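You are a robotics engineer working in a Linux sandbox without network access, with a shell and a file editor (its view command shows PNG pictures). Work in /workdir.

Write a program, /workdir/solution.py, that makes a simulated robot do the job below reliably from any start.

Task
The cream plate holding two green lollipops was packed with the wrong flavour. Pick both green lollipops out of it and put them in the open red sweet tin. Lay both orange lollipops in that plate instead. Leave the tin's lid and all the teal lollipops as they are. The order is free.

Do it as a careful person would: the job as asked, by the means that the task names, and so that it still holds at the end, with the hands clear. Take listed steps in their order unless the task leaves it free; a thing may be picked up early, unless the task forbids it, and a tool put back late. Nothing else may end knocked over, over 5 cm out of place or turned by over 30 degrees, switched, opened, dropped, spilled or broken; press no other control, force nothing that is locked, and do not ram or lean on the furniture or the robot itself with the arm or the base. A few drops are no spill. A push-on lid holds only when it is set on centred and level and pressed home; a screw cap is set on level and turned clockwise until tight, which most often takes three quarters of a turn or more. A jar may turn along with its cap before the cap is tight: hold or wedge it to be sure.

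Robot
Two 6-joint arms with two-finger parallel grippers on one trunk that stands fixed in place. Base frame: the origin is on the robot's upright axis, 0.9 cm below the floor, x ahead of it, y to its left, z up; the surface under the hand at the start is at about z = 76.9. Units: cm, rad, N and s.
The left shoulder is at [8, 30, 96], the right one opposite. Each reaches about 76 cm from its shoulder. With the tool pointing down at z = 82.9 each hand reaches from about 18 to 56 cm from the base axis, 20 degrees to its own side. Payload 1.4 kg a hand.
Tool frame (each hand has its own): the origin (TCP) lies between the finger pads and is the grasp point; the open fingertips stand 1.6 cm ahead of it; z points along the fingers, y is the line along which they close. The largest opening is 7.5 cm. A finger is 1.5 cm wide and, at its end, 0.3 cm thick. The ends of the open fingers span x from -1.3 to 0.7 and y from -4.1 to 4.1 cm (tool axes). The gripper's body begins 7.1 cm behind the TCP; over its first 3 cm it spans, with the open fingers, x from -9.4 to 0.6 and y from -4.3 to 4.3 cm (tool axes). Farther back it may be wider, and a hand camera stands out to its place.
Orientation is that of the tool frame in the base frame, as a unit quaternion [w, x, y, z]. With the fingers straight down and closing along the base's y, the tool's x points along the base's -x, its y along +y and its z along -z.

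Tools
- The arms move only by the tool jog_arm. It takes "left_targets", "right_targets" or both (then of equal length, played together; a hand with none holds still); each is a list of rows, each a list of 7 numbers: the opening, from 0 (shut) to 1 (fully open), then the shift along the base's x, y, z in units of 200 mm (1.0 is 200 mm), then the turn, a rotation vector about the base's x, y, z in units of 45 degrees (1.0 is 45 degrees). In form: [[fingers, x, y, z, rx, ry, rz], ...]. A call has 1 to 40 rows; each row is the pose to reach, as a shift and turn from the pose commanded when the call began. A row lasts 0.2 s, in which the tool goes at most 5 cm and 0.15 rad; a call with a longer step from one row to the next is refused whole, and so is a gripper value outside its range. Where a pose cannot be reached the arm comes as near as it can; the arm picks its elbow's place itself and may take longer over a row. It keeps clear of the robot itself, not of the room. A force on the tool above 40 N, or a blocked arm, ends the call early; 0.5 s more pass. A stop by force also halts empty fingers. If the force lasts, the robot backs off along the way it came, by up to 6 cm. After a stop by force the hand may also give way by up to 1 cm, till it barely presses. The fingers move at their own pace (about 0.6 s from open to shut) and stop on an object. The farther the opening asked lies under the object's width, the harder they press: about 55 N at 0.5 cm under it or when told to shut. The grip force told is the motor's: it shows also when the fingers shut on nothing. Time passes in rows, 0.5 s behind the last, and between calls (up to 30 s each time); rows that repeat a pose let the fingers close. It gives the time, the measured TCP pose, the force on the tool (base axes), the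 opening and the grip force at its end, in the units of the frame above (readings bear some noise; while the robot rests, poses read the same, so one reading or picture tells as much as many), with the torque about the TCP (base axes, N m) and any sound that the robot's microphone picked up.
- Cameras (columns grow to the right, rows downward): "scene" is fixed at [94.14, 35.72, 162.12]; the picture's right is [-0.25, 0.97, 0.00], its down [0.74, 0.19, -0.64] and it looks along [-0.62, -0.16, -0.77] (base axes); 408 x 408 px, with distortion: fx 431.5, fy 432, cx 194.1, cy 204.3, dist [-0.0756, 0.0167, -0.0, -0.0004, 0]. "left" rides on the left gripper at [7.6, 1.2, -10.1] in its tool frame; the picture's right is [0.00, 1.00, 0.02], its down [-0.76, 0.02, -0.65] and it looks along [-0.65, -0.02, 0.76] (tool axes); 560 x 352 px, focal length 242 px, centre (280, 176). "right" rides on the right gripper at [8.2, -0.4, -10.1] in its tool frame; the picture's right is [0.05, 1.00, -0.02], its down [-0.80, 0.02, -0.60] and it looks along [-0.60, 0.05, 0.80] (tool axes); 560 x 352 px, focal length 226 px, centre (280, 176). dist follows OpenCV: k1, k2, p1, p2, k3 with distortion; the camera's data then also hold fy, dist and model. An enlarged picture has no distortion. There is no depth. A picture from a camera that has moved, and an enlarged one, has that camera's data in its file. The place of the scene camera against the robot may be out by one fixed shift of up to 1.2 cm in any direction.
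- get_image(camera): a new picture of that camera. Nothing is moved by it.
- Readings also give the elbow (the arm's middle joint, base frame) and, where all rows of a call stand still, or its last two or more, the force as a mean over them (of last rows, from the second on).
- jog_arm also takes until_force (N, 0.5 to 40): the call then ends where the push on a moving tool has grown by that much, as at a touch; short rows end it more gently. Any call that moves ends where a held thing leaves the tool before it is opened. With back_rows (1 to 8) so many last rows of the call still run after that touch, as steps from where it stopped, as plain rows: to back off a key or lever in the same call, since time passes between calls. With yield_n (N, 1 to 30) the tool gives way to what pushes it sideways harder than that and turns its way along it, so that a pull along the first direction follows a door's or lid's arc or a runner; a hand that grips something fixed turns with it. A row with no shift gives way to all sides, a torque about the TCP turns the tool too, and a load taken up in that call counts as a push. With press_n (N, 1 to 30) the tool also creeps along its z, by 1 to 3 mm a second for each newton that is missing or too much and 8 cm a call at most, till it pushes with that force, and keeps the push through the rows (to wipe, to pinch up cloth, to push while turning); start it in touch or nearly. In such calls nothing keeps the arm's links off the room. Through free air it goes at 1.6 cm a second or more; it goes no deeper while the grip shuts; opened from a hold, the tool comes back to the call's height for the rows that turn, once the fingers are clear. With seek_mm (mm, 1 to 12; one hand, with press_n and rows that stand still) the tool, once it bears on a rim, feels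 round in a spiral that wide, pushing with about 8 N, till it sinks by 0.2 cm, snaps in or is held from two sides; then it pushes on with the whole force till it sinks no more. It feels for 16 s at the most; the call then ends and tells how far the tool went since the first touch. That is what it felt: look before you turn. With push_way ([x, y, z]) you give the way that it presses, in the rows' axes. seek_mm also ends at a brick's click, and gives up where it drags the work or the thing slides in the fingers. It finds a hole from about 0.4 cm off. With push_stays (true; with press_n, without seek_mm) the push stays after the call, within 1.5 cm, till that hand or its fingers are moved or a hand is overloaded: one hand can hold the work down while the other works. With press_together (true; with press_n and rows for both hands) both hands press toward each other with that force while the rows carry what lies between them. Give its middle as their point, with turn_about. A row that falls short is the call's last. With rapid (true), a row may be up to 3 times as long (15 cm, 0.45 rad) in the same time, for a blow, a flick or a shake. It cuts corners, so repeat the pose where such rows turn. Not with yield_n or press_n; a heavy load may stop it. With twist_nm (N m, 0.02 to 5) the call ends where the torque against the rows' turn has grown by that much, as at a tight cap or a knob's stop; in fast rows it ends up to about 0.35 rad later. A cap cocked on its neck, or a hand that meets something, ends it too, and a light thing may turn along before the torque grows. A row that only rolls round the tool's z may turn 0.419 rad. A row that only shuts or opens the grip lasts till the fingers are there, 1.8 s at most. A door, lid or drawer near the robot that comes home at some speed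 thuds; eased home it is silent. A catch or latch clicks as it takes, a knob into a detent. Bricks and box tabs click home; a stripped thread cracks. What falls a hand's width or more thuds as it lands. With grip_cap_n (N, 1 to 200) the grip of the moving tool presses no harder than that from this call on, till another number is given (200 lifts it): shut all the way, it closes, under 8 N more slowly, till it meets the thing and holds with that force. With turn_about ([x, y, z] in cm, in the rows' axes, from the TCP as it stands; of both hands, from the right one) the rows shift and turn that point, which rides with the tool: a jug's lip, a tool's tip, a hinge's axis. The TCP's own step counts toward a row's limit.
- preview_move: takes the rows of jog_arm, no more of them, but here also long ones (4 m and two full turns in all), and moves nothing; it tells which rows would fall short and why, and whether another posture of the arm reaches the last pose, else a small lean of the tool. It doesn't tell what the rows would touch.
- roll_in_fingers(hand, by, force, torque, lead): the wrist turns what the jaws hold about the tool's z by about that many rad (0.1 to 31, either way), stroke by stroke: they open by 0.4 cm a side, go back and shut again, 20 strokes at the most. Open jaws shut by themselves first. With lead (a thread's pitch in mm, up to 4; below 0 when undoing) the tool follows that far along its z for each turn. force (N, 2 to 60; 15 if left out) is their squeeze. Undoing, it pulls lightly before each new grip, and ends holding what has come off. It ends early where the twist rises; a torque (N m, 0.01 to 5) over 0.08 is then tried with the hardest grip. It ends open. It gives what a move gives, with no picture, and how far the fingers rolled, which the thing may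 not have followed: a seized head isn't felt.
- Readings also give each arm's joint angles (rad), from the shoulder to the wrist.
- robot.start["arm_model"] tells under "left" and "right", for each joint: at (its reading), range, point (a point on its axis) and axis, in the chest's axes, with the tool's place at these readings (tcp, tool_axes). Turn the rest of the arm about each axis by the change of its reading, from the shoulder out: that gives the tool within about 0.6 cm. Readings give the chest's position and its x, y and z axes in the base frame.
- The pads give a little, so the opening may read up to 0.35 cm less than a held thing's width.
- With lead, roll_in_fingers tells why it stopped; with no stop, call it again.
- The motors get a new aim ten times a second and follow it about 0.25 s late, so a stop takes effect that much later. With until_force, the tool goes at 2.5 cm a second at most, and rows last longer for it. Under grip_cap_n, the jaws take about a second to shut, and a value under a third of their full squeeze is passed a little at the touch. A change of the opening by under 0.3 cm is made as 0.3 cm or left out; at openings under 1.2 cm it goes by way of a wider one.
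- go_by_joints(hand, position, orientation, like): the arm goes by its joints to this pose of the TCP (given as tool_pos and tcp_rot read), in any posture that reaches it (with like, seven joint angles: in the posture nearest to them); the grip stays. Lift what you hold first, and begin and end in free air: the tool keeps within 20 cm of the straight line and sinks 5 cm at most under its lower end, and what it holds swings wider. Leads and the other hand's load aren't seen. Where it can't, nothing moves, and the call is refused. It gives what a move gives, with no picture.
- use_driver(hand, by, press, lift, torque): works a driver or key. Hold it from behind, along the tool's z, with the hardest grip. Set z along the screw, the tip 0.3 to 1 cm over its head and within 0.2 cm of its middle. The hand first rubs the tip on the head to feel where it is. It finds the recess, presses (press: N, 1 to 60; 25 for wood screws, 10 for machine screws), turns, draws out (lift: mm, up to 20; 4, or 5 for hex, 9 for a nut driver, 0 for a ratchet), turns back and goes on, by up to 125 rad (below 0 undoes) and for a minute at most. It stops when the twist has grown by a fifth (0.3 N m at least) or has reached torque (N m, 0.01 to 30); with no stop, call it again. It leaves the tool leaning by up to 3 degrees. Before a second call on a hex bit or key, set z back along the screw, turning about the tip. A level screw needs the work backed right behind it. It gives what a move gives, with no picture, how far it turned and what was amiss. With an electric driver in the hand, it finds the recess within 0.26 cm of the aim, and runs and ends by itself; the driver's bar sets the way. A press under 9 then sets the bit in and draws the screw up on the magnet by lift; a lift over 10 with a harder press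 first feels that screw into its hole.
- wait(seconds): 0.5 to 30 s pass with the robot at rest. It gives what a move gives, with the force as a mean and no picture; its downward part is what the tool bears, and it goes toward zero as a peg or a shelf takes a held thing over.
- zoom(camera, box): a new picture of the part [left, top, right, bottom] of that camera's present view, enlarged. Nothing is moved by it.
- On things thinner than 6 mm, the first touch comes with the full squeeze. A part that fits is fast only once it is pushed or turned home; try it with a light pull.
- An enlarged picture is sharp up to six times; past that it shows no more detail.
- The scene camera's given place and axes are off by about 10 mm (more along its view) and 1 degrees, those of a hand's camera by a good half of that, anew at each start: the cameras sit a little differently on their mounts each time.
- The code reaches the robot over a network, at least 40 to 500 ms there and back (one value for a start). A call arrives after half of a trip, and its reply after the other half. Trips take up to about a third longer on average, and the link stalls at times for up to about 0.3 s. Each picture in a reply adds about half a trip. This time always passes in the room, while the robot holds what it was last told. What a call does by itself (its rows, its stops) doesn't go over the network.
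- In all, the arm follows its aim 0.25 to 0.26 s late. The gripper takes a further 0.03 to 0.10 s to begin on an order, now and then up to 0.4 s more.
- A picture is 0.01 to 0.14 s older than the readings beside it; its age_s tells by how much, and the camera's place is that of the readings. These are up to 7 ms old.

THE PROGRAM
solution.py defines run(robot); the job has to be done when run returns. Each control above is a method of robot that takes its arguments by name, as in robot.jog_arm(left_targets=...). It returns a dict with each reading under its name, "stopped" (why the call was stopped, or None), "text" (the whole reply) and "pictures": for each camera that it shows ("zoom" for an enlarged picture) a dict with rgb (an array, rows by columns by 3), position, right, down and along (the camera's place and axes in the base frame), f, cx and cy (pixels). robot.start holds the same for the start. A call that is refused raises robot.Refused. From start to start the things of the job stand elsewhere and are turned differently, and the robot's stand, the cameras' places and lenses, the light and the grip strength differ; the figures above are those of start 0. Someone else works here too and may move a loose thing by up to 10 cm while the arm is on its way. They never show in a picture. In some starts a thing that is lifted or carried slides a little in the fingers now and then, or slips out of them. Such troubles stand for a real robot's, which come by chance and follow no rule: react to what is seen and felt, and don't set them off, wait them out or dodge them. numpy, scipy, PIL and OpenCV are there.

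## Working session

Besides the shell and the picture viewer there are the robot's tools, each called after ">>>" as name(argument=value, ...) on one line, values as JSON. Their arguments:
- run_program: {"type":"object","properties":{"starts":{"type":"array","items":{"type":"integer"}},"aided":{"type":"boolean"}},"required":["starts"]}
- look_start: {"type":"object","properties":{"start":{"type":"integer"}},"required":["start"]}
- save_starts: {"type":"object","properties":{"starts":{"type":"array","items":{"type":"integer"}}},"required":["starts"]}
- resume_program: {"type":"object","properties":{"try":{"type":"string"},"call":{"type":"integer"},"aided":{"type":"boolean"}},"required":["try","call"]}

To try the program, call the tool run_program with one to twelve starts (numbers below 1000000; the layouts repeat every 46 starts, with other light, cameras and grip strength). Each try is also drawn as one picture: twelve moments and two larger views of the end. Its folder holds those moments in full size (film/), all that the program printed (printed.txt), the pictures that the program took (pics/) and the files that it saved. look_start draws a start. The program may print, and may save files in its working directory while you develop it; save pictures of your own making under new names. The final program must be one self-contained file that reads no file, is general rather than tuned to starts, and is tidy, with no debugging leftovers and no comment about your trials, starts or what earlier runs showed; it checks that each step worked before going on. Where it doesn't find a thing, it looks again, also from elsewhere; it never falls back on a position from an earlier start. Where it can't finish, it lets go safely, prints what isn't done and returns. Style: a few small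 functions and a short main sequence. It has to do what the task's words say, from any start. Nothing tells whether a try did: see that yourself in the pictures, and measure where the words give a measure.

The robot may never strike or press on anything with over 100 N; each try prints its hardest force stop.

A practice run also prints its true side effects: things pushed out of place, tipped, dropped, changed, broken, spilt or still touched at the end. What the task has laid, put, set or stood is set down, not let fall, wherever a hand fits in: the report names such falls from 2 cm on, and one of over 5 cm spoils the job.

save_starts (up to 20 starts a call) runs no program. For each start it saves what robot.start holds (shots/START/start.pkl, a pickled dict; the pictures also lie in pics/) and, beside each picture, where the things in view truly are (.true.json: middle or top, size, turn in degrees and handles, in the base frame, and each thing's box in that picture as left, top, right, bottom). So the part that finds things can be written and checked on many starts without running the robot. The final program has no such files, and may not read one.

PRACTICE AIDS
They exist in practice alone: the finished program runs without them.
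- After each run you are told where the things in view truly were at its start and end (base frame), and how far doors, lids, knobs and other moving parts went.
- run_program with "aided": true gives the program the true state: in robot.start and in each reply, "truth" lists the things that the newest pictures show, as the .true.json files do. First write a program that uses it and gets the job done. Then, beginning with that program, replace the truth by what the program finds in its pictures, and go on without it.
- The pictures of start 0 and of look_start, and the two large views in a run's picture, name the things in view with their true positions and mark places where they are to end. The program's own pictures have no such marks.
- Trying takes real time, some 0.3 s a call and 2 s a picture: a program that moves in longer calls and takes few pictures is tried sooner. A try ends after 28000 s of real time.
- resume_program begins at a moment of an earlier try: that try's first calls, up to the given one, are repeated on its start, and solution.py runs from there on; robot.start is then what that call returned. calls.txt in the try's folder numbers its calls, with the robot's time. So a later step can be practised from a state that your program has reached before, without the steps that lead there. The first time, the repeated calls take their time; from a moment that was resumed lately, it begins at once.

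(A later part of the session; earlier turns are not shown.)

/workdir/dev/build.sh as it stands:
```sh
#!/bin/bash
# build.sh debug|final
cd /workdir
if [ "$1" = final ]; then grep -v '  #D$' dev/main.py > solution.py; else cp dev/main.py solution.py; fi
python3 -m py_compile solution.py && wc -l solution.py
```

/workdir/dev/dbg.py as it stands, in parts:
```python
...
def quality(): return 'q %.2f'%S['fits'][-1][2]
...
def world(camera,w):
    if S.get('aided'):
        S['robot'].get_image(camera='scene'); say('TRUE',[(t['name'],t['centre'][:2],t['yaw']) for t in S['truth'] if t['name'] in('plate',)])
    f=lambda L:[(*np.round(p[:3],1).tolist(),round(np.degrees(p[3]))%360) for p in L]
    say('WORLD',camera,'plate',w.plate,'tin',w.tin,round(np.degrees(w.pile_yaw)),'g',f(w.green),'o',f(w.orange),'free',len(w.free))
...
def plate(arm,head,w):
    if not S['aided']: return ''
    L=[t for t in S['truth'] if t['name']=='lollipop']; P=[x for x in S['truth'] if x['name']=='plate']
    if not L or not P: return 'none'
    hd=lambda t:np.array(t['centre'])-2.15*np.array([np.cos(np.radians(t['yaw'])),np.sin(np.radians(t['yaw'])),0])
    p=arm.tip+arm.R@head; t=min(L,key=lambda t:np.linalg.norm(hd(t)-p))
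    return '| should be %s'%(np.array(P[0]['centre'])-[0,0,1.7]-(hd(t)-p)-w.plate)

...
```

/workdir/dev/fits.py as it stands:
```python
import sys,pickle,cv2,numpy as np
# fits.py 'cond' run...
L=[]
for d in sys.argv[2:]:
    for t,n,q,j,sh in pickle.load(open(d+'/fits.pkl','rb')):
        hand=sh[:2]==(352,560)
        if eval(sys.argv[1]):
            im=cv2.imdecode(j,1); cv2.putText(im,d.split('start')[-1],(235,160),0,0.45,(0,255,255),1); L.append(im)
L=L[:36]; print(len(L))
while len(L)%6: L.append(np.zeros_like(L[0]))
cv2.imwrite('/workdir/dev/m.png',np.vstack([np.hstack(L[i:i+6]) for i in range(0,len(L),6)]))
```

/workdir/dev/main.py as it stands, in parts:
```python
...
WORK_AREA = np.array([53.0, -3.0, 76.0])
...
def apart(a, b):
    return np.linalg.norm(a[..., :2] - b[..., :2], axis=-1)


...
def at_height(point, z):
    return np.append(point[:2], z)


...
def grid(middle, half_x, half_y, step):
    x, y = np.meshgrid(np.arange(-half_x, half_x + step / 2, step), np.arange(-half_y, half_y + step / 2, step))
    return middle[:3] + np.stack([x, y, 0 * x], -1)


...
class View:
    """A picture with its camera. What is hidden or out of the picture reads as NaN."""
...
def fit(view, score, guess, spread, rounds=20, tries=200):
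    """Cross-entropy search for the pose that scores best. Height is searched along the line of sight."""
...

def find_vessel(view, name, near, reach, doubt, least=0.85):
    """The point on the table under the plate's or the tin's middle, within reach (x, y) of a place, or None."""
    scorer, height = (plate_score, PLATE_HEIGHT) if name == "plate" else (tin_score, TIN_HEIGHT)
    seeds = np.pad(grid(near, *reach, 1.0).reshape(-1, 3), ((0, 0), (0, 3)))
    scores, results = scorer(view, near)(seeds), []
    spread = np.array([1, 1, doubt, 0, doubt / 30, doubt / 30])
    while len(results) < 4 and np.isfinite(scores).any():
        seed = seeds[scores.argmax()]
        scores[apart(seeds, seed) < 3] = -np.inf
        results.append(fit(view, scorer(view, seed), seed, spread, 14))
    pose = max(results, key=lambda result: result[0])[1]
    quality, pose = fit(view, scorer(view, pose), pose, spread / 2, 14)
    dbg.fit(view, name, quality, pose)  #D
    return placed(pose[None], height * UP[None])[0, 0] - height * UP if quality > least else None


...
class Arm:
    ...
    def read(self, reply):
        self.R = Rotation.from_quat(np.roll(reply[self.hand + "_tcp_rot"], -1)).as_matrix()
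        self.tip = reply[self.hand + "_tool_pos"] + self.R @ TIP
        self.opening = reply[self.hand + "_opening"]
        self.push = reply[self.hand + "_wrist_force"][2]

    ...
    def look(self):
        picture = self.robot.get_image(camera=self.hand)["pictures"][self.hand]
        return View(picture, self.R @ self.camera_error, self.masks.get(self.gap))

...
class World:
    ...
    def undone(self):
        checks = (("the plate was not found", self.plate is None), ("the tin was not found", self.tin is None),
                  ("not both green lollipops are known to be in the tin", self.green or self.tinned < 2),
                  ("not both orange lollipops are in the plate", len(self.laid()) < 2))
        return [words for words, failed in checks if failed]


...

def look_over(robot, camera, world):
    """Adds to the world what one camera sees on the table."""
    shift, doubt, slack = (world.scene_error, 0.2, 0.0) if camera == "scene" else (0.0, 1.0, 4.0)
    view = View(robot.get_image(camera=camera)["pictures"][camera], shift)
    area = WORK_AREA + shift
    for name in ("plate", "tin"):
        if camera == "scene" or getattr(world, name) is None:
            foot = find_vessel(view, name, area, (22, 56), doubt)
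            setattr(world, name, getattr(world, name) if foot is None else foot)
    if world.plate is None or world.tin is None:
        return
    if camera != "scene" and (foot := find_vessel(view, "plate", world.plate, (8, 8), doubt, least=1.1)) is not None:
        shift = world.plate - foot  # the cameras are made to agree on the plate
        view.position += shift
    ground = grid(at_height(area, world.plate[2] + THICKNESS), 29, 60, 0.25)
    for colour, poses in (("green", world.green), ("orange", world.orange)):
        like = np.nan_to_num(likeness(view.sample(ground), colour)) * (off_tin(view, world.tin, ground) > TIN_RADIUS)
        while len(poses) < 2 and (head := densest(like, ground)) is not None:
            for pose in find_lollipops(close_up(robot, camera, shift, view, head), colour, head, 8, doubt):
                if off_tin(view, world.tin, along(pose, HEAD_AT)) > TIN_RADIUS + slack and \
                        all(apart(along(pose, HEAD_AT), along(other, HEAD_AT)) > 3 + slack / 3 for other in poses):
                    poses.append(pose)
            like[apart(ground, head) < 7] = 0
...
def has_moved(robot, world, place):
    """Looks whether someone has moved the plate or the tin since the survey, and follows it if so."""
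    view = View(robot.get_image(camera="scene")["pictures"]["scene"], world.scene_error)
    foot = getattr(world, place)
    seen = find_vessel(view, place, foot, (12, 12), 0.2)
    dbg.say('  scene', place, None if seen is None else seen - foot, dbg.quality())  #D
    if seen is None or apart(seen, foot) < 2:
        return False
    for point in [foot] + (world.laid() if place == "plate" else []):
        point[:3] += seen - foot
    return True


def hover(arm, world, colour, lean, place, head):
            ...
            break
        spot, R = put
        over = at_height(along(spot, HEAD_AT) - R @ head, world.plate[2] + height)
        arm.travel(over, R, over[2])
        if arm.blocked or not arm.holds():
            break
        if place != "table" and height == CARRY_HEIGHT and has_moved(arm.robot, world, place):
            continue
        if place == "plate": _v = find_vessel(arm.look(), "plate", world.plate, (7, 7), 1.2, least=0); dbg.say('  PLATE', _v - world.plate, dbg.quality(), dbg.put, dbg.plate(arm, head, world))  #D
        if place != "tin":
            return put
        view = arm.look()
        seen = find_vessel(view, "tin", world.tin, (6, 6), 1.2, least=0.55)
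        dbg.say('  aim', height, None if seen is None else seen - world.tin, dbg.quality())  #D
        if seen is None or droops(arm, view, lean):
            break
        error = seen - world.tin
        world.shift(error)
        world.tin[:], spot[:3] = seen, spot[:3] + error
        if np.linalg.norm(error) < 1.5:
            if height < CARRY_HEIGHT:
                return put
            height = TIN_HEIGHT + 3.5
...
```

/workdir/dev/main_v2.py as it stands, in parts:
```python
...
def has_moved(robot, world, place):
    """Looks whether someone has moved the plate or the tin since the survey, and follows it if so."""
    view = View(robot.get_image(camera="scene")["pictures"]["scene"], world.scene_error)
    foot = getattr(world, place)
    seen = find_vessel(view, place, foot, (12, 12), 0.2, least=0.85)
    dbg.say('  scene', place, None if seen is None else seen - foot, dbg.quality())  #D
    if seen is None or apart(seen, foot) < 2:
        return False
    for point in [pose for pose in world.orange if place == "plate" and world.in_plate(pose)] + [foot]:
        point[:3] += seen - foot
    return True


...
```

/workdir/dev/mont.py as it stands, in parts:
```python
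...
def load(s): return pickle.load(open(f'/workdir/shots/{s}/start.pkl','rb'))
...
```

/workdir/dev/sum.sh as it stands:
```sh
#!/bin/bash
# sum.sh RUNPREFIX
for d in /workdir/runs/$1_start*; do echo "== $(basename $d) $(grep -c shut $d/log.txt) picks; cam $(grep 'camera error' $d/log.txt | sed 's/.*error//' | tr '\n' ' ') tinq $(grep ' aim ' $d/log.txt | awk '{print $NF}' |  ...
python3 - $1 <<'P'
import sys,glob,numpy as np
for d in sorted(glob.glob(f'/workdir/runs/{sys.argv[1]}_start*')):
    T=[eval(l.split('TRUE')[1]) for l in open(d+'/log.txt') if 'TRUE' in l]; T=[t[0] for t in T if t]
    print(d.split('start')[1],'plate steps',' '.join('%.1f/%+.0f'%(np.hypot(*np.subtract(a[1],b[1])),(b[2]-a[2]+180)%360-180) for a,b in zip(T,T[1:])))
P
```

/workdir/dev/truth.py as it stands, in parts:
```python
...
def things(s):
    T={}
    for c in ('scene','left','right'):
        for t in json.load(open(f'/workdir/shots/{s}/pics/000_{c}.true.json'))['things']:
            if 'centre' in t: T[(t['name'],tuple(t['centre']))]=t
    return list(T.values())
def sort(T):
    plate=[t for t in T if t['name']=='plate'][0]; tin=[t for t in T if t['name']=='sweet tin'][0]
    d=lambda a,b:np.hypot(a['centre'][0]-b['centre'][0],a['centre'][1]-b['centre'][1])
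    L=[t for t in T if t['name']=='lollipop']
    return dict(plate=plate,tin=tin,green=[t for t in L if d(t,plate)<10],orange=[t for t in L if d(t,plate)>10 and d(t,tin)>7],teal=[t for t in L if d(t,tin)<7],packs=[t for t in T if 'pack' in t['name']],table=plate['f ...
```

```bash
cd /workdir && grep -H "should be" runs/044*/log.txt | sed 's/runs.044_start//; s/.log.txt//; s/cost [0-9.]* //' ; grep -vE "TRUE|seen|touch|shut" runs/044_start224/log.txt | sed -n '3,42p' | sed -E 's/([-0-9.]+\/[-0-9.]+\/[-0-9.]+ ){4}//' | cut -c1-210
```

```text
214:  546   PLATE [2.18 0.64 2.07] q 1.07 yaw 135 lean [  0.  10. -20.] | should be [0.21 0.64 1.58]
214:  662   PLATE [ 6.06 -4.85 -1.04] q 0.97 yaw 330 lean [ 0. 30. 30.] | should be [0.47 0.38 2.28]
223:  370   PLATE [2.39 6.58 2.79] q 1.72 yaw 165 lean [180.  18.  20.] | should be [2.01 5.91 2.39]
223:  431   PLATE [2.23 4.5  0.53] q 1.41 yaw 0 lean [ 0. 10.  0.] | should be [2.4  4.01 0.83]
224:  317   PLATE [0.94 0.75 1.47] q 1.28 yaw 315 lean [180.   0. -20.] | should be [0.39 0.76 1.48]
224:  421   PLATE [ 1.66 -0.48 -0.96] q 0.82 yaw 300 lean [ 0. 18. 38.] | should be [-0.27  0.71  2.22]
225:  297   PLATE [-1.41  0.65  1.2 ] q 1.23 yaw 225 lean [ 0.  0. 20.] | should be [-0.21  0.27  0.95]
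225:  494   PLATE [-1.56  0.51  0.  ] q 1.65 yaw 60 lean [180.   0.  10.] | should be [-0.41  0.41  0.91]
226:  375   PLATE [-0.41  1.11  0.52] q 1.52 yaw 105 lean [180.   0.   0.] | should be [-0.21  0.98  0.48]
226:  450   PLATE [0.24 0.63 0.44] q 1.06 yaw 285 lean [ 0. 18. 10.] | should be [-0.44  0.76  0.85]
227:  248   PLATE [ 5.45  3.08 -1.52] q 1.00 yaw 300 lean [ 0. 18. 20.] | should be [-0.34 -0.47  0.18]
227:  303   PLATE [-0.48  0.76  0.45] q 1.47 yaw 255 lean [180.  30. -20.] | should be [-0.19 -0.39  0.83]
228:  303   PLATE [ 1.95 -0.39 -0.49] q 1.08 yaw 0 lean [ 0. 18. 10.] | should be [0.87 0.39 0.72]
228:  351   PLATE [ 1.28 -1.29 -0.06] q 1.36 yaw 240 lean [180.  35.   0.] | should be [ 1.01 -0.83  1.09]
229:  337   PLATE [-2.93 -2.23 -0.35] q 1.41 yaw 255 lean [180.  18. -10.] | should be [-1.51 -2.26  0.55]
229:  395   PLATE [-2.11 -2.24 -0.29] q 1.47 yaw 165 lean [180.  18.  10.] | should be [-0.8  -1.65  0.37]
230:  177   PLATE [ 8.07 -0.    0.78] q 0.98 yaw 0 lean [ 0. 30. 10.] | should be [0.59 0.04 0.97]
230:  227   PLATE [1.03 1.26 0.17] q 1.38 yaw 165 lean [180.  10.  10.] | should be [0.01 1.   0.41]
231:  156   PLATE [0.51 0.84 0.61] q 1.19 yaw 285 lean [ 0. 10. 20.] | should be [-0.38  0.84  0.7 ]
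231:  211   PLATE [ 1.04 -0.73  2.28] q 1.00 yaw 285 lean [ 0.  0. 30.] | should be [0.3  0.28 1.01]
232:  290   PLATE [ 7.17  4.74 -1.39] q 1.08 yaw 0 lean [ 0. 18. 10.] | should be [ 0.22 -0.04  0.72]
232:  336   PLATE [ 1.04  0.65 -0.16] q 1.18 yaw 330 lean [0. 0. 0.] | should be [0.11 0.21 0.53]
233:  390   PLATE [-0.25  0.5  -0.05] q 1.24 yaw 270 lean [ 0.  0. 10.] | should be [-0.08  0.23  0.57]
233:  465   PLATE [0.97 0.16 2.31] q 1.00 yaw 75 lean [  0.  30. -20.] | should be [0.18 0.8  0.96]
   39 WORLD scene plate [55.51  8.37 75.9 ] tin [51.85 29.06 75.76] 160 g [(57.2, 11.0, 76.7, 348), (56.1, 6.2, 76.7, 348)] o [(58.6, -29.2, 76.6, 252), (59.4, -9.9, 76.6, 348)] free 27
   39 plan green [57.22 10.97 76.7  -0.21] ('left', 44, 'table') [  0.  25. -10.] cost 5.6
   72   lifted 0.2 | true-head [ 0.01 -0.17  0.4 ] yaw -15.0 tilt 5 on plate [-1.78  3.56  3.6 ]
   81   over yaw 30 lean [  0.  25. -10.] cost 3.5 | true-head [-0.62 -0.98  0.39] yaw 25.0 tilt 5
   96   down [-0.63  0.8   1.22] 0.2 0.9/0.1/1.5 0.8/0.2/3.0 0.8/0.2/5.9 | true-head [-0.8  -1.16  0.34] yaw 25.0 tilt 5
  109 WORLD scene plate [55.3  10.13 75.17] tin [51.04 31.06 74.84] 160 g [(55.9, 8.5, 75.9, 348), (44.3, -9.2, 75.9, 25)] o [(57.9, -27.1, 75.8, 251), (58.8, -7.8, 75.9, 348)] free 24
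  109 plan green [55.91  8.47 75.89 -0.2 ] ('left', 30, 'table') [  0.  18. -20.] cost 10.7
  137   lifted 0.17 | true-head [ 0.84  0.19 -0.5 ] yaw -13.0 tilt 3 on plate [-2.09 -1.32  3.3 ]
  149   over yaw 60 lean [  0.  18. -30.] cost 8.9 | true-head [-1.32 -1.06  0.46] yaw 53.0 tilt 16
  165   down [-0.43  0.6   0.66] 0.17 0.5/0.0/2.4 0.4/0.1/2.5 0.3/0.2/4.7 | true-head [-1.42 -1.12  0.4 ] yaw 53.0 tilt 9
  179 WORLD scene plate [55.06  9.7  75.22] tin [50.82 30.73 74.92] 160 g [(44.1, -9.5, 76.0, 25), (44.4, -16.9, 76.0, 52)] o [(57.7, -27.4, 75.9, 251), (58.5, -8.2, 75.9, 348)] free 24
  179 plan green [44.15 -9.54 75.99  0.44] ('left', 111, 'tin') [180.   0.  10.] cost 0.2
  210   lifted 0.17 | true-head [-0.76 -1.5   0.3 ] yaw 24.0 tilt 2
  218   scene tin [-0.28  0.52 -0.2 ] q 0.96
  218   aim 16.0 [-1.31  0.53  0.7 ] q 1.29
  218   pale 0.92
  222   scene tin [-0.29  0.23 -0.28] q 1.00
  222   aim 16.0 [-0.11 -0.12 -0.04] q 1.33
  222   pale 0.91
  224   aim 11.5 [ 0.55 -0.11 -0.54] q 1.47
  224   pale 0.92
  224   over yaw 160 lean [180.   0.  10.] cost 0.0 | true-head [ 0.21 -0.55  0.26] yaw 155.0 tilt 9 in tin [ 0.75 -0.81 12.1 ]
  240   down [-0.28  0.11  0.99] 0.17 0.7/0.1/2.9 0.6/0.0/2.8 0.6/0.1/2.3 | true-head [ 0.18 -0.51  0.27] yaw 155.0 tilt 8 in tin [ 0.95 -0.61  4.8 ]
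  248 WORLD scene plate [54.35 10.48 75.19] tin [49.99 31.66 74.94] 160 g [(43.5, -15.9, 76.0, 52)] o [(56.8, -26.4, 75.9, 251), (57.6, -7.2, 75.9, 348)] free 26
  248 plan green [ 43.47 -15.93  76.01   0.91] ('left', 112, 'tin') [180.   0.  20.] cost 1.1
  277   lifted 0.0 | true-head [-0.42 -2.77 -1.88] yaw 49.0 tilt 0
  277 MISS 1
  286 WORLD scene plate [54.68 10.79 75.19] tin [50.48 31.79 74.91] 160 g [(44.1, -16.0, 76.0, 49)] o [(57.3, -26.3, 75.8, 252), (58.2, -7.1, 75.9, 348)] free 26
  286 plan orange [ 57.28 -26.31  75.84   4.39] ('right', 108, 'plate') [180.   0. -20.] cost 1.3
  312   lifted 0.17 | true-head [-0.11  0.48 -0.68] yaw -105.0 tilt 2
  317   scene plate [ 0.07  0.   -0.09] q 1.37
  317   PLATE [0.94 0.75 1.47] q 1.28 yaw 315 lean [180.   0. -20.] cost 0.3 | should be [0.39 0.76 1.48]
  321   over yaw 315 lean [180.   0. -20.] cost 0.3 | true-head [-0.44 -0.38 -0.74] yaw -40.0 tilt 3 on plate [-3.85 -1.82  5.  ]
  334   down [-0.19 -0.13  1.49] 0.17 1.3/0.5/4.2 1.3/0.5/2.9 1.2/0.5/4.8 | true-head [-0.3  -0.43 -0.88] yaw -40.0 tilt 9 on plate [-3.65 -1.52  1.  ]
  346 WORLD scene plate [55.4   9.35 75.36] tin [51.26 30.73 75.38] 160 g [(44.6, -17.2, 76.2, 49)] o [(52.9, 7.1, 76.1, 314), (58.7, -8.2, 76.1, 348)] free 24
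  346 plan green [ 44.57 -17.17  76.19   0.85] ('left', 112, 'tin') [180.   0.  20.] cost 1.8
  374   lifted 0.0 | true-head [-0.08 -2.66 -2.04] yaw 49.0 tilt 0
  374 MISS 1
  384 WORLD scene plate [55.42 10.03 75.22] tin [51.27 31.34 75.25] 160 g [(44.6, -16.6, 76.0, 48)] o [(52.9, 7.7, 76.0, 313), (58.7, -7.6, 75.9, 348)] free 25
  384 plan orange [58.71 -7.57 75.92  6.07] ('right', 34, 'plate') [ 0. 18. 20.] cost 4.2
```

```bash
cd /workdir && awk '$1>=248 && $1<=277 || $1>=346 && $1<=374 || $1>=445' runs/044_start224/log.txt | grep -vE "TRUE|WORLD|pale" | cut -c1-230; echo; grep -E "seen|aim|WORLD|plan" runs/044_start223/log.txt | sed -E 's/ o \[.*//' | cut -c1-150
```

```text
  248 plan green [ 43.47 -15.93  76.01   0.91] ('left', 112, 'tin') [180.   0.  20.] cost 1.1
  259   seen far [0.96 0.98 0.01] [ 4. -1.  2.]
  261   seen close [ 0.13 -0.72 -0.02] [-0. -1.  2.]
  271   touch q 1.01 [-0.19 -0.58 -0.29] 2.3/0.1/0.7 1.3/0.0/2.1 0.9/0.1/0.6 0.4/0.1/1.4 0.0/0.0/2.9 0.0/0.0/4.2 0.0/0.0/5.8
  275   shut [ 0.01 -0.29  0.43] F 3.4 2.3/0.1/0.7 1.3/0.0/2.1 0.9/0.1/0.6 0.4/0.1/1.4 0.0/0.0/2.9 0.0/0.0/4.2 0.0/0.0/5.8
  277   lifted 0.0 | true-head [-0.42 -2.77 -1.88] yaw 49.0 tilt 0
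  277 MISS 1
  346 plan green [ 44.57 -17.17  76.19   0.85] ('left', 112, 'tin') [180.   0.  20.] cost 1.8
  358   seen far [-0.16  1.86 -0.07] [ 4. -0.  2.]
  360   seen close [ 0.21 -0.53 -0.18] [-0. -0.  3.]
  368   touch q 1.03 [-0.17 -0.53 -0.2 ] 2.5/0.3/-0.8 2.1/0.1/1.4 1.4/0.2/2.5 0.7/0.1/0.5 0.3/0.1/1.2 0.1/0.1/1.4 0.1/0.1/4.5
  373   shut [ 0.11 -0.03  0.32] F 3.5 2.5/0.3/-0.8 2.1/0.1/1.4 1.4/0.2/2.5 0.7/0.1/0.5 0.3/0.1/1.2 0.1/0.1/1.4 0.1/0.1/4.5
  374   lifted 0.0 | true-head [-0.08 -2.66 -2.04] yaw 49.0 tilt 0
  374 MISS 1
  451 plan green [ 45.22 -16.88  76.73   0.84] ('left', 125, 'tin') [180.  10.  20.] cost 2.1
  463   seen far [-0.83  1.47 -0.78] [4. 0. 3.]
  465   seen close [ 0.03 -0.63 -0.42] [-0.  1.  3.]
  474   touch q 1.01 [ 0.09 -0.74 -0.31] 3.5/0.2/1.0 2.4/0.0/1.5 1.6/0.0/1.8 1.0/0.2/0.8 0.6/0.0/1.0 0.4/0.0/3.9 0.4/0.0/4.7
  485   touch q 0.97 [-0.17  0.33 -0.29] 1.7/0.2/2.3 1.0/0.2/0.4 0.8/0.1/0.7 0.4/0.3/2.3 0.4/0.3/4.1 0.4/0.3/4.6 0.3/0.2/6.4
  490   shut [ 0.04 -0.91  0.1 ] F 2.8 1.7/0.2/2.3 1.0/0.2/0.4 0.8/0.1/0.7 0.4/0.3/2.3 0.4/0.3/4.1 0.4/0.3/4.6 0.3/0.2/6.4
  491   lifted 0.17 | true-head [-0.95 -1.68  0.78] yaw 47.0 tilt 5
  498   scene tin [-0.24  0.35 -0.21] q 0.98
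  498   aim 16.0 [-1.72  0.11 -0.46] q 1.46
  500   scene tin [-0.23  0.33 -0.19] q 0.97
  500   aim 16.0 [ 0.04  0.12 -0.15] q 1.57
  503   aim 11.5 [ 0.36 -0.    0.  ] q 1.62
  503   over yaw 160 lean [180.  10.  10.] cost 0.7 | true-head [ 0.43 -0.7   0.6 ] yaw 155.0 tilt 19 in tin [ 1.35 -1.01 11.9 ]
  515 STOPPED ['stopped in row 1 (left hand): the held thing left the tool; the commanded pose is now the measured one']
  517   down [-0.46 -0.06  1.  ] 0.0 4.1/0.1/3.0 3.0/0.1/1.5 2.0/0.1/1.8 1.6/0.0/1.7 1.0/0.0/1.8 0.8/0.3/2.3 0.6/0.4/2.4 | true-head [ 0.98 -0.74 -0.29] yaw 140.0 tilt 35 in tin [ 1.65 -1.08  4.7 ]

   46 WORLD left plate [48.03 20.91 76.22] tin [45.45 48.42 76.35] 235 g [(48.5, 17.9, 77.7, 354)]
   59 WORLD right plate [48.03 20.91 76.22] tin [45.45 48.42 76.35] 235 g [(48.5, 17.9, 77.7, 354)]
   69 WORLD left plate [48.03 20.91 76.22] tin [45.45 48.42 76.35] 235 g [(48.5, 17.9, 77.7, 354), (48.7, 23.7, 77.2, 8)]
   76 plan green [48.48 17.86 77.67 -0.1 ] ('left', 20, 'table') [ 0. 10. 10.] cost 3.7
   81   seen far [ 2.    2.92 -0.17] [ 1.  1. -0.]
   85   seen close [ 0.08 -0.42 -0.25] [-0.  0. -2.]
  139 WORLD scene plate [50.15 23.62 75.79] tin [47.53 50.92 75.93] 235 g [(50.9, 26.4, 76.6, 4), (54.1, 0.5, 76.6, 237)]
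  139 plan green [50.88 26.41 76.58  0.07] ('left', 19, 'table') [ 0. 10.  0.] cost 2.7
  150   seen far [-0.11  0.19  0.21] [ 3. -1.  4.]
  153   seen close [-0.02 -0.24  0.07] [-0. -1.  2.]
  203 WORLD scene plate [50.07 23.25 76.08] tin [47.39 50.86 76.21] 235 g [(35.7, 36.8, 76.9, 117), (54.0, 0.4, 76.9, 237)]
  203 plan green [35.73 36.8  76.88  2.04] ('left', 110, 'tin') [180.   0.   0.] cost 0.0
  214   seen far [-0.74  0.54 -0.54] [ 3. -1. -1.]
  216   seen close [ 0.04 -0.2   0.16] [ 0. -2.  1.]
  237   aim 16.0 [-2.09 -4.33  0.06] q 0.95
  240   aim 16.0 [-0.07  0.04  0.13] q 0.87
  243   aim 11.5 [ 0.23 -0.09 -0.3 ] q 0.98
  263 WORLD scene plate [47.8  19.03 75.8 ] tin [45.12 46.64 75.91] 235 g [(51.8, -3.8, 76.6, 237)]
  263 plan green [51.76 -3.77 76.64  4.14] ('left', 108, 'tin') [180.   0. -20.] cost 0.9
  276   seen far [1.47 3.98 0.8 ] [ 4. -1. -2.]
  279   seen close [ 0.56 -0.12 -0.38] [ 0. -1. -2.]
  302   aim 16.0 [-0.45  0.08  0.1 ] q 1.06
  306   aim 11.5 [ 0.25  0.1  -0.3 ] q 1.20
  324 WORLD scene plate [47.88 19.15 75.4 ] tin [45.2  46.76 75.52] 235 g []
  324 plan orange [ 44.44 -17.15  76.18   4.76] ('right', 137, 'plate') [180.  18.  10.] cost 1.6
  334   seen far [ 2.36  6.37 -0.53] [0. 1. 2.]
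  337   seen close [-0.49 -0.58  0.4 ] [-2.  4.  3.]
  400 WORLD scene plate [48.43 19.27 75.57] tin [44.96 46.47 75.72] 235 g []
  400 plan orange [36.59 -6.69 76.36  4.77] ('left', 19, 'plate') [ 0. 10.  0.] cost 0.1
  410   seen far [2.16 4.52 0.36] [ 4. -0.  1.]
  412   seen close [-0.   -0.22  0.03] [-0.  0.  0.]
  456 WORLD scene plate [48.36 19.18 75.59] tin [44.95 46.36 75.73] 235 g []
  463 WORLD left plate [48.36 19.18 75.59] tin [44.95 46.36 75.73] 235 g []
```

```bash
cd /workdir && python3 dev/fits.py "t<330 and n=='tin'" runs/044_start223 && python3 - <<'P'
import cv2,glob,numpy as np
a=cv2.imread('dev/m.png'); b=cv2.imread(sorted(glob.glob('runs/044_start223/pics/*scene.png'))[1]); c=cv2.resize(b[150:354,204:408],(408,408),interpolation=cv2.INTER_CUBIC)
o=np.zeros((408,a.shape[1],3),np.uint8); o[:,:408]=b; o[:,408:816]=c
cv2.imwrite('dev/m.png',np.vstack([a,o]))
P
```

```text
14
```

View /workdir/dev/m.png

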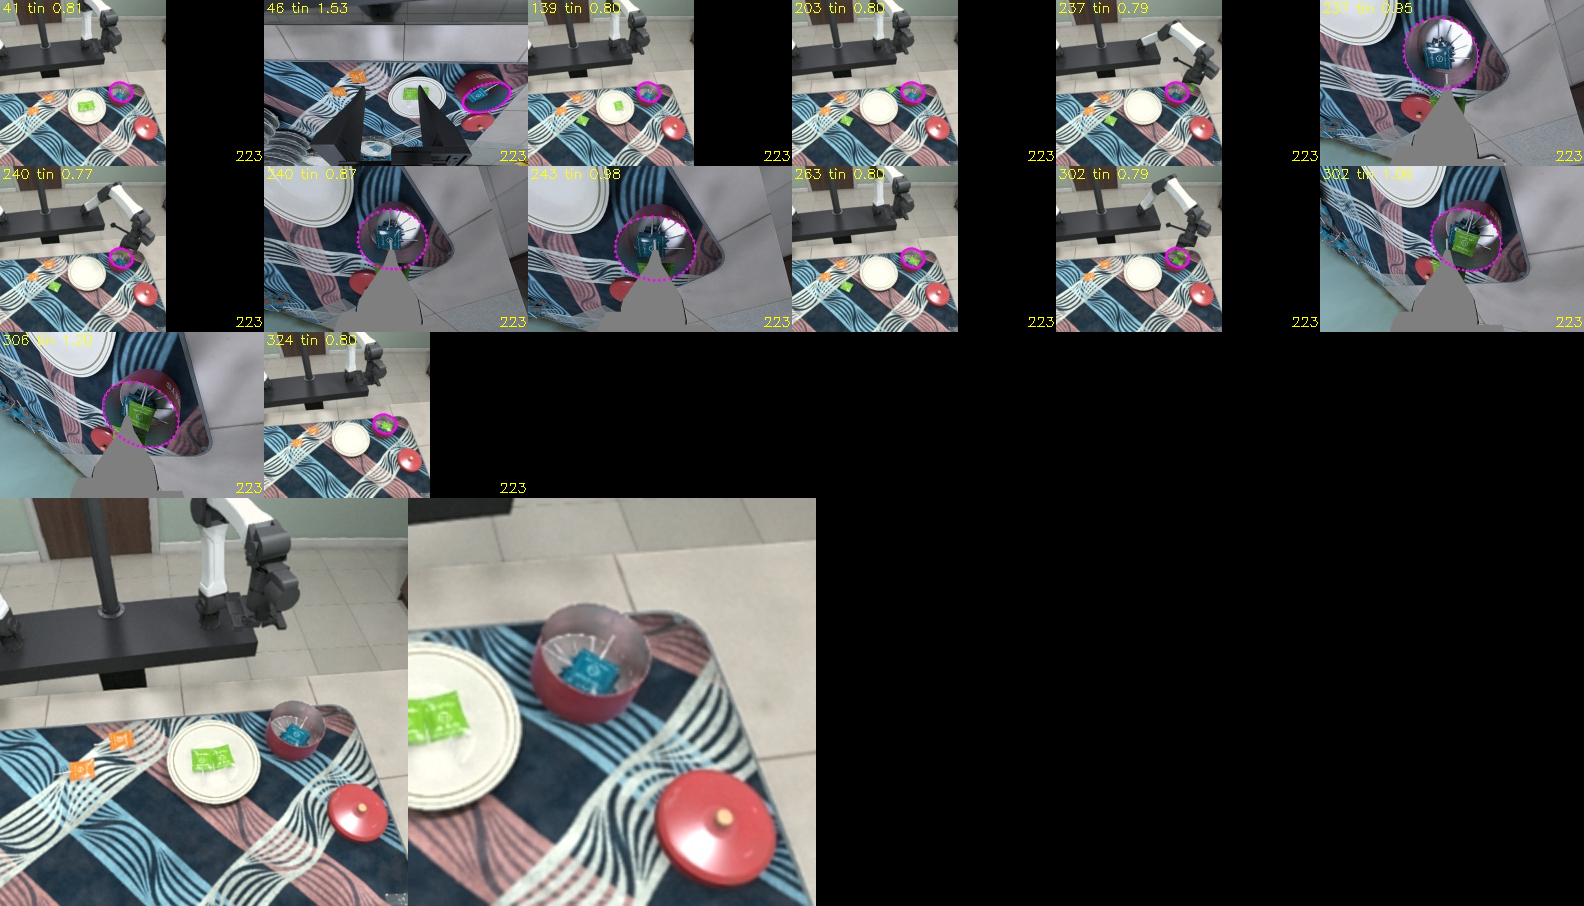

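```bash
cd /workdir && cat > dev/t19.py <<'P'
import sys,json,glob,cv2,numpy as np
sys.path.insert(0,'/workdir/dev'); import main as M, dbg, truth
from multiprocessing import Pool
D={int(d.split('start')[-1]):d for d in sorted(glob.glob('runs/0*_start*')) if int(d[5:8])>=15 and len(glob.glob(d+'/pics/*scene.png'))>3}
def one(s):
    p=sorted(glob.glob(D[s]+'/pics/*scene.png'))[1]; pic=json.load(open(p[:-3]+'json')); pic['rgb']=cv2.imread(p)[...,::-1]; v=M.View(pic)
    S=truth.sort(truth.things(s%46)); out=[s]
    for name in('tin','plate'):
        f=M.find_vessel(v,name,M.WORK_AREA,(22,56),0.2,least=0); q=dbg.S['fits'][-1][2]
        scorer=M.tin_score if name=='tin' else M.plate_score
        seeds=np.pad(M.grid(M.WORK_AREA,22,56,1.0).reshape(-1,3),((0,0),(0,3))); seeds=seeds[M.apart(seeds,f)>8]; sc=scorer(v,M.WORK_AREA)(seeds); best=0
        for _ in range(4):
            seed=seeds[sc.argmax()]; sc[M.apart(seeds,seed)<3]=-9
            q2,p2=M.fit(v,scorer(v,seed),seed,np.array([1,1,.2,0,.007,.007]),14)
            if M.apart(p2,f)>3: best=max(best,q2)
        out+=[q,M.apart(f,np.array(S[name]['centre'])),best]
    return out
with Pool(2) as P: a=np.array(P.map(one,sorted(D)))
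np.set_printoptions(precision=2,suppress=True)
print(len(a)); print('lowest tin',a[np.argsort(a[:,1])[:8],:4].tolist() and a[np.argsort(a[:,1])[:8],:4]); print('false tin',np.sort(a[:,3])[-8:],'err',np.sort(a[:,2])[-4:])
print('lowest plate',np.sort(a[:,4])[:6],'false',np.sort(a[:,6])[-6:],'err',np.sort(a[:,5])[-4:])
P
OMP_NUM_THREADS=1 OPENBLAS_NUM_THREADS=1 python3 dev/t19.py
```

```text
83
lowest tin [[223.     0.81   2.9    0.62]
 [224.     0.9    2.85   0.6 ]
 [213.     0.93   1.27   0.54]
 [168.     1.02   1.97   0.69]
 [ 39.     1.04   4.68   0.69]
 [232.     1.06   0.57   0.61]
 [231.     1.06   2.66   0.61]
 [160.     1.07   2.03   0.73]]
false tin [0.72 0.73 0.73 0.76 0.78 0.79 0.79 0.8 ] err [3.94 4.08 4.34 4.68]
lowest plate [1.16 1.18 1.24 1.25 1.26 1.27] false [0.95 0.96 0.97 1.   1.04 1.1 ] err [2.96 3.19 3.33 3.82]
```

```bash
cd /workdir && python3 - <<'P'
import re,glob,numpy as np
V=lambda s:[float(x) for x in s.split()]
a=np.array([V(m[1])+[float(m[2])]+V(m[3]) for f in glob.glob('runs/*/log.txt') for l in open(f) if (m:=re.search(r'PLATE \[(.*?)\] q (\S+).*should be \[(.*?)\]',l))])
a=a[a[:,3]>=1.2]; print(len(a))
for k in (0,.5,.7,.8,1): r=a[:,4:]-k*a[:,:3]; print(k,np.sqrt((r**2).mean(0)).round(2),np.hypot(*r[:,:2].T).max().round(2))
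P
python3 - <<'P'
s=open('/workdir/dev/main.py').read()
old=s[s.index("def look_over("):s.index("    ground = grid(at_height(area")]
new='''def look_over(robot, camera, world):
    """Adds to the world what one camera sees on the table. A hand's camera is first made to agree on the plate."""
    shift, doubt, slack = (world.scene_error, 0.2, 0.0) if camera == "scene" else (0.0, 1.0, 4.0)
    picture = robot.get_image(camera=camera)["pictures"][camera]
    if camera != "scene" and world.plate is not None:
        foot = find_vessel(View(picture), "plate", world.plate, (8, 8), doubt, least=1.2)
        shift = shift if foot is None else world.plate - foot
    view, area = View(picture, shift), WORK_AREA + shift
    for name in ("plate", "tin"):
        if camera == "scene" or getattr(world, name) is None:
            foot = find_vessel(view, name, area, (22, 56), doubt, least=0.72 if camera == "scene" else 1.0)
            setattr(world, name, getattr(world, name) if foot is None else foot)
    if world.plate is None or world.tin is None:
        return
'''
s=s.replace(old,new)
s=s.replace("def find_vessel(view, name, near, reach, doubt, least=0.85):","def find_vessel(view, name, near, reach, doubt, least):")
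s=s.replace("find_vessel(view, place, foot, (12, 12), 0.2)","find_vessel(view, place, foot, (12, 12), 0.2, least=0.85)")
i=s.index('        if place == "plate": _v'); j=s.index('        if place != "tin":\n            return put')
s=s[:i]+'''        if place == "plate":
            seen = find_vessel(arm.look(), "plate", world.plate, (7, 7), 1.2, least=1.2)
            dbg.say('  PLATE', None if seen is None else seen - world.plate, dbg.quality(), dbg.put, dbg.plate(arm, head, world))  #D
            error = np.zeros(3) if seen is None else 0.75 * (seen - world.plate)
            spot[:3] += error
            world.shift(error)
'''+s[j:]
open('/workdir/dev/main.py','w').write(s)
P
grep -n -A42 "^def hover" dev/main.py | grep -v "#D"
```

```text
19
0 [1.04 1.92 1.03] 6.24
0.5 [0.64 0.86 0.67] 2.74
0.7 [0.63 0.48 0.57] 1.35
0.8 [0.66 0.35 0.54] 1.2
1 [0.8  0.43 0.52] 1.44
874:def hover(arm, world, colour, lean, place, head):
875-    """Brings the lollipop over its spot, looking and planning until both agree. Gives spot and rotation, or None."""
876-    height = CARRY_HEIGHT
877-    for _ in range(6):
878-        put = plan_put(world, arm.hand, lean, spots_for(world, colour, place))
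879-        if put is None:
880-            break
881-        spot, R = put
882-        over = at_height(along(spot, HEAD_AT) - R @ head, world.plate[2] + height)
883-        arm.travel(over, R, over[2])
884-        if arm.blocked or not arm.holds():
885-            break
886-        if place != "table" and height == CARRY_HEIGHT and has_moved(arm.robot, world, place):
887-            continue
888-        if place == "plate":
889-            seen = find_vessel(arm.look(), "plate", world.plate, (7, 7), 1.2, least=1.2)
891-            error = np.zeros(3) if seen is None else 0.75 * (seen - world.plate)
892-            spot[:3] += error
893-            world.shift(error)
894-        if place != "tin":
895-            return put
896-        view = arm.look()
897-        seen = find_vessel(view, "tin", world.tin, (6, 6), 1.2, least=0.55)
899-        if seen is None or droops(arm, view, lean):
900-            break
901-        error = seen - world.tin
902-        world.shift(error)
903-        world.tin[:], spot[:3] = seen, spot[:3] + error
904-        if np.linalg.norm(error) < 1.5:
905-            if height < CARRY_HEIGHT:
906-                return put
907-            height = TIN_HEIGHT + 3.5
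908-    return None
909-
910-
911-def release(arm, world):
912-    arm.grip(1.6)
913-    arm.move(at_height(arm.aim, world.plate[2] + 12), step=2)
914-
915-
916-def set_down(arm, world, spot, R, head):
```

```bash
cd /workdir && python3 - <<'P'
s=open('/workdir/dev/main.py').read()
i=s.index('        if place == "plate":\n            seen = find_vessel(arm.look()'); j=s.index('        if place != "tin":\n            return put')
s=s[:i]+'''        if place == "plate":
            spot[:3] += sight_plate(arm, world)
'''+s[j:]
s=s.replace('''def hover(arm''','''def sight_plate(arm, world):
    """Shifts the world most of the way to where the hand's camera clearly sees the plate. Gives that shift."""
    seen = find_vessel(arm.look(), "plate", world.plate, (7, 7), 1.2, least=1.2)
    dbg.say('  PLATE', None if seen is None else seen - world.plate, dbg.quality(), dbg.put)  #D
    error = np.zeros(3) if seen is None else 0.75 * (seen - world.plate)
    world.shift(error)
    return error


def hover(arm''')
s=s.replace('least=0.72 if camera == "scene" else 1.0','least=0.72 if camera == "scene" else 0.85')
s=s.replace("not both orange lollipops are in the plate","not both orange lollipops are seen in the plate")
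open('/workdir/dev/main.py','w').write(s)
P
dev/build.sh debug; dev/sum.sh 044 | cut -c1-150 | grep -vE "^==" | tr '\n' ';' | sed 's/  */ /g'
```

```text
1003 solution.py
 93 MISS 1; 316 STOPPED ['stopped in row 4 (right hand): the held thing left the tool; the commanded pose is now the measured one']; 316 lifted 0.0 | true-head [ 1.09 0.37 -2.27] yaw -41.0 tilt 5 on plate [-0.42 3.21 1. ]; 316 MISS 1; 618 MISS 1; 46 WORLD left plate [48.03 20.91 76.22] tin [45.45 48.42 76.35] 235 g [(48.5, 17.9, 77.7, 354)] o [(46.9, -15.7, 75.2, 276), (38.6, -5.0, 75.8, 277; 59 WORLD right plate [48.03 20.91 76.22] tin [45.45 48.42 76.35] 235 g [(48.5, 17.9, 77.7, 354)] o [(46.9, -15.7, 75.2, 276), (38.6, -5.0, 75.8, 27; 69 WORLD left plate [48.03 20.91 76.22] tin [45.45 48.42 76.35] 235 g [(48.5, 17.9, 77.7, 354), (48.7, 23.7, 77.2, 8)] o [(46.9, -15.7, 75.2, 276),; 463 WORLD left plate [48.36 19.18 75.59] tin [44.95 46.36 75.73] 235 g [] o [(46.1, 19.1, 76.4, 359), (48.6, 14.0, 75.7, 299)] free 63; 277 lifted 0.0 | true-head [-0.42 -2.77 -1.88] yaw 49.0 tilt 0; 277 MISS 1; 374 lifted 0.0 | true-head [-0.08 -2.66 -2.04] yaw 49.0 tilt 0; 374 MISS 1; 515 STOPPED ['stopped in row 1 (left hand): the held thing left the tool; the commanded pose is now the measured one']; 259 STOPPED ['stopped in row 3 (left hand): the held thing left the tool; the commanded pose is now the measured one']; 259 lifted 0.0 | true-head [-0.36 -0.16 -2.85] yaw 56.0 tilt 0; 259 MISS 1; 409 MISS 1; 319 lifted 0.0 | true-head [-0.36 0.72 -3.71] yaw -111.0 tilt 0; 319 MISS 1; 114 STOPPED ['stopped in row 3 (left hand): the held thing left the tool; the commanded pose is now the measured one']; 114 lifted 0.0 | true-head [-1.85 0.85 -4.74] yaw 173.0 tilt 3 on plate [0.33 1.44 1.1 ]; 114 MISS 1; 270 lifted 0.0 | true-head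 [ 0.63 1.74 -2.44] yaw -124.0 tilt 0; 270 MISS 1;214 plate steps 0.1/+0 0.4/+1 0.0/+0 0.3/+0 0.1/+0 0.0/+0 0.3/-1 0.0/+0 0.9/+0;223 plate steps 0.0/+0 0.0/+0 0.2/+1 0.3/-1 0.0/+0 0.0/+0 0.9/-2 0.0/+0 0.0/+0;224 plate steps 0.8/-4 0.3/-2 0.0/+0 0.0/+0 0.4/+0 0.0/+0 0.6/+4 0.0/+0;225 plate steps 0.1/-1 0.0/+0 0.2/+0 0.0/+0 0.4/+0 0.0/+0 0.0/+0 0.0/+0 1.2/-3;226 plate steps 0.2/+1 0.0/+0 0.1/+0 0.0/+0 0.1/-1 0.0/+0;227 plate steps 0.3/+2 0.2/+1 0.1/-1 0.0/+0 0.5/+1 0.4/+1;228 plate steps 0.4/+2 0.0/+0 0.4/+1 0.0/+0 0.0/+0 0.0/+0 0.1/+0;229 plate steps 0.4/+0 0.0/+0 0.2/+1 0.0/+0 0.1/+0 0.1/+0;230 plate steps 0.5/-2 0.1/+0 0.0/+0 0.0/+0;231 plate steps 0.4/-2 0.2/-1 0.2/-1 0.1/+1;232 plate steps 0.6/-1 0.0/+0 0.7/+2 0.0/+0 0.0/+0 0.0/+0;233 plate steps 0.2/+0 0.4/+0 0.0/+0 0.0/+0 0.1/+0 0.0/+0;
```

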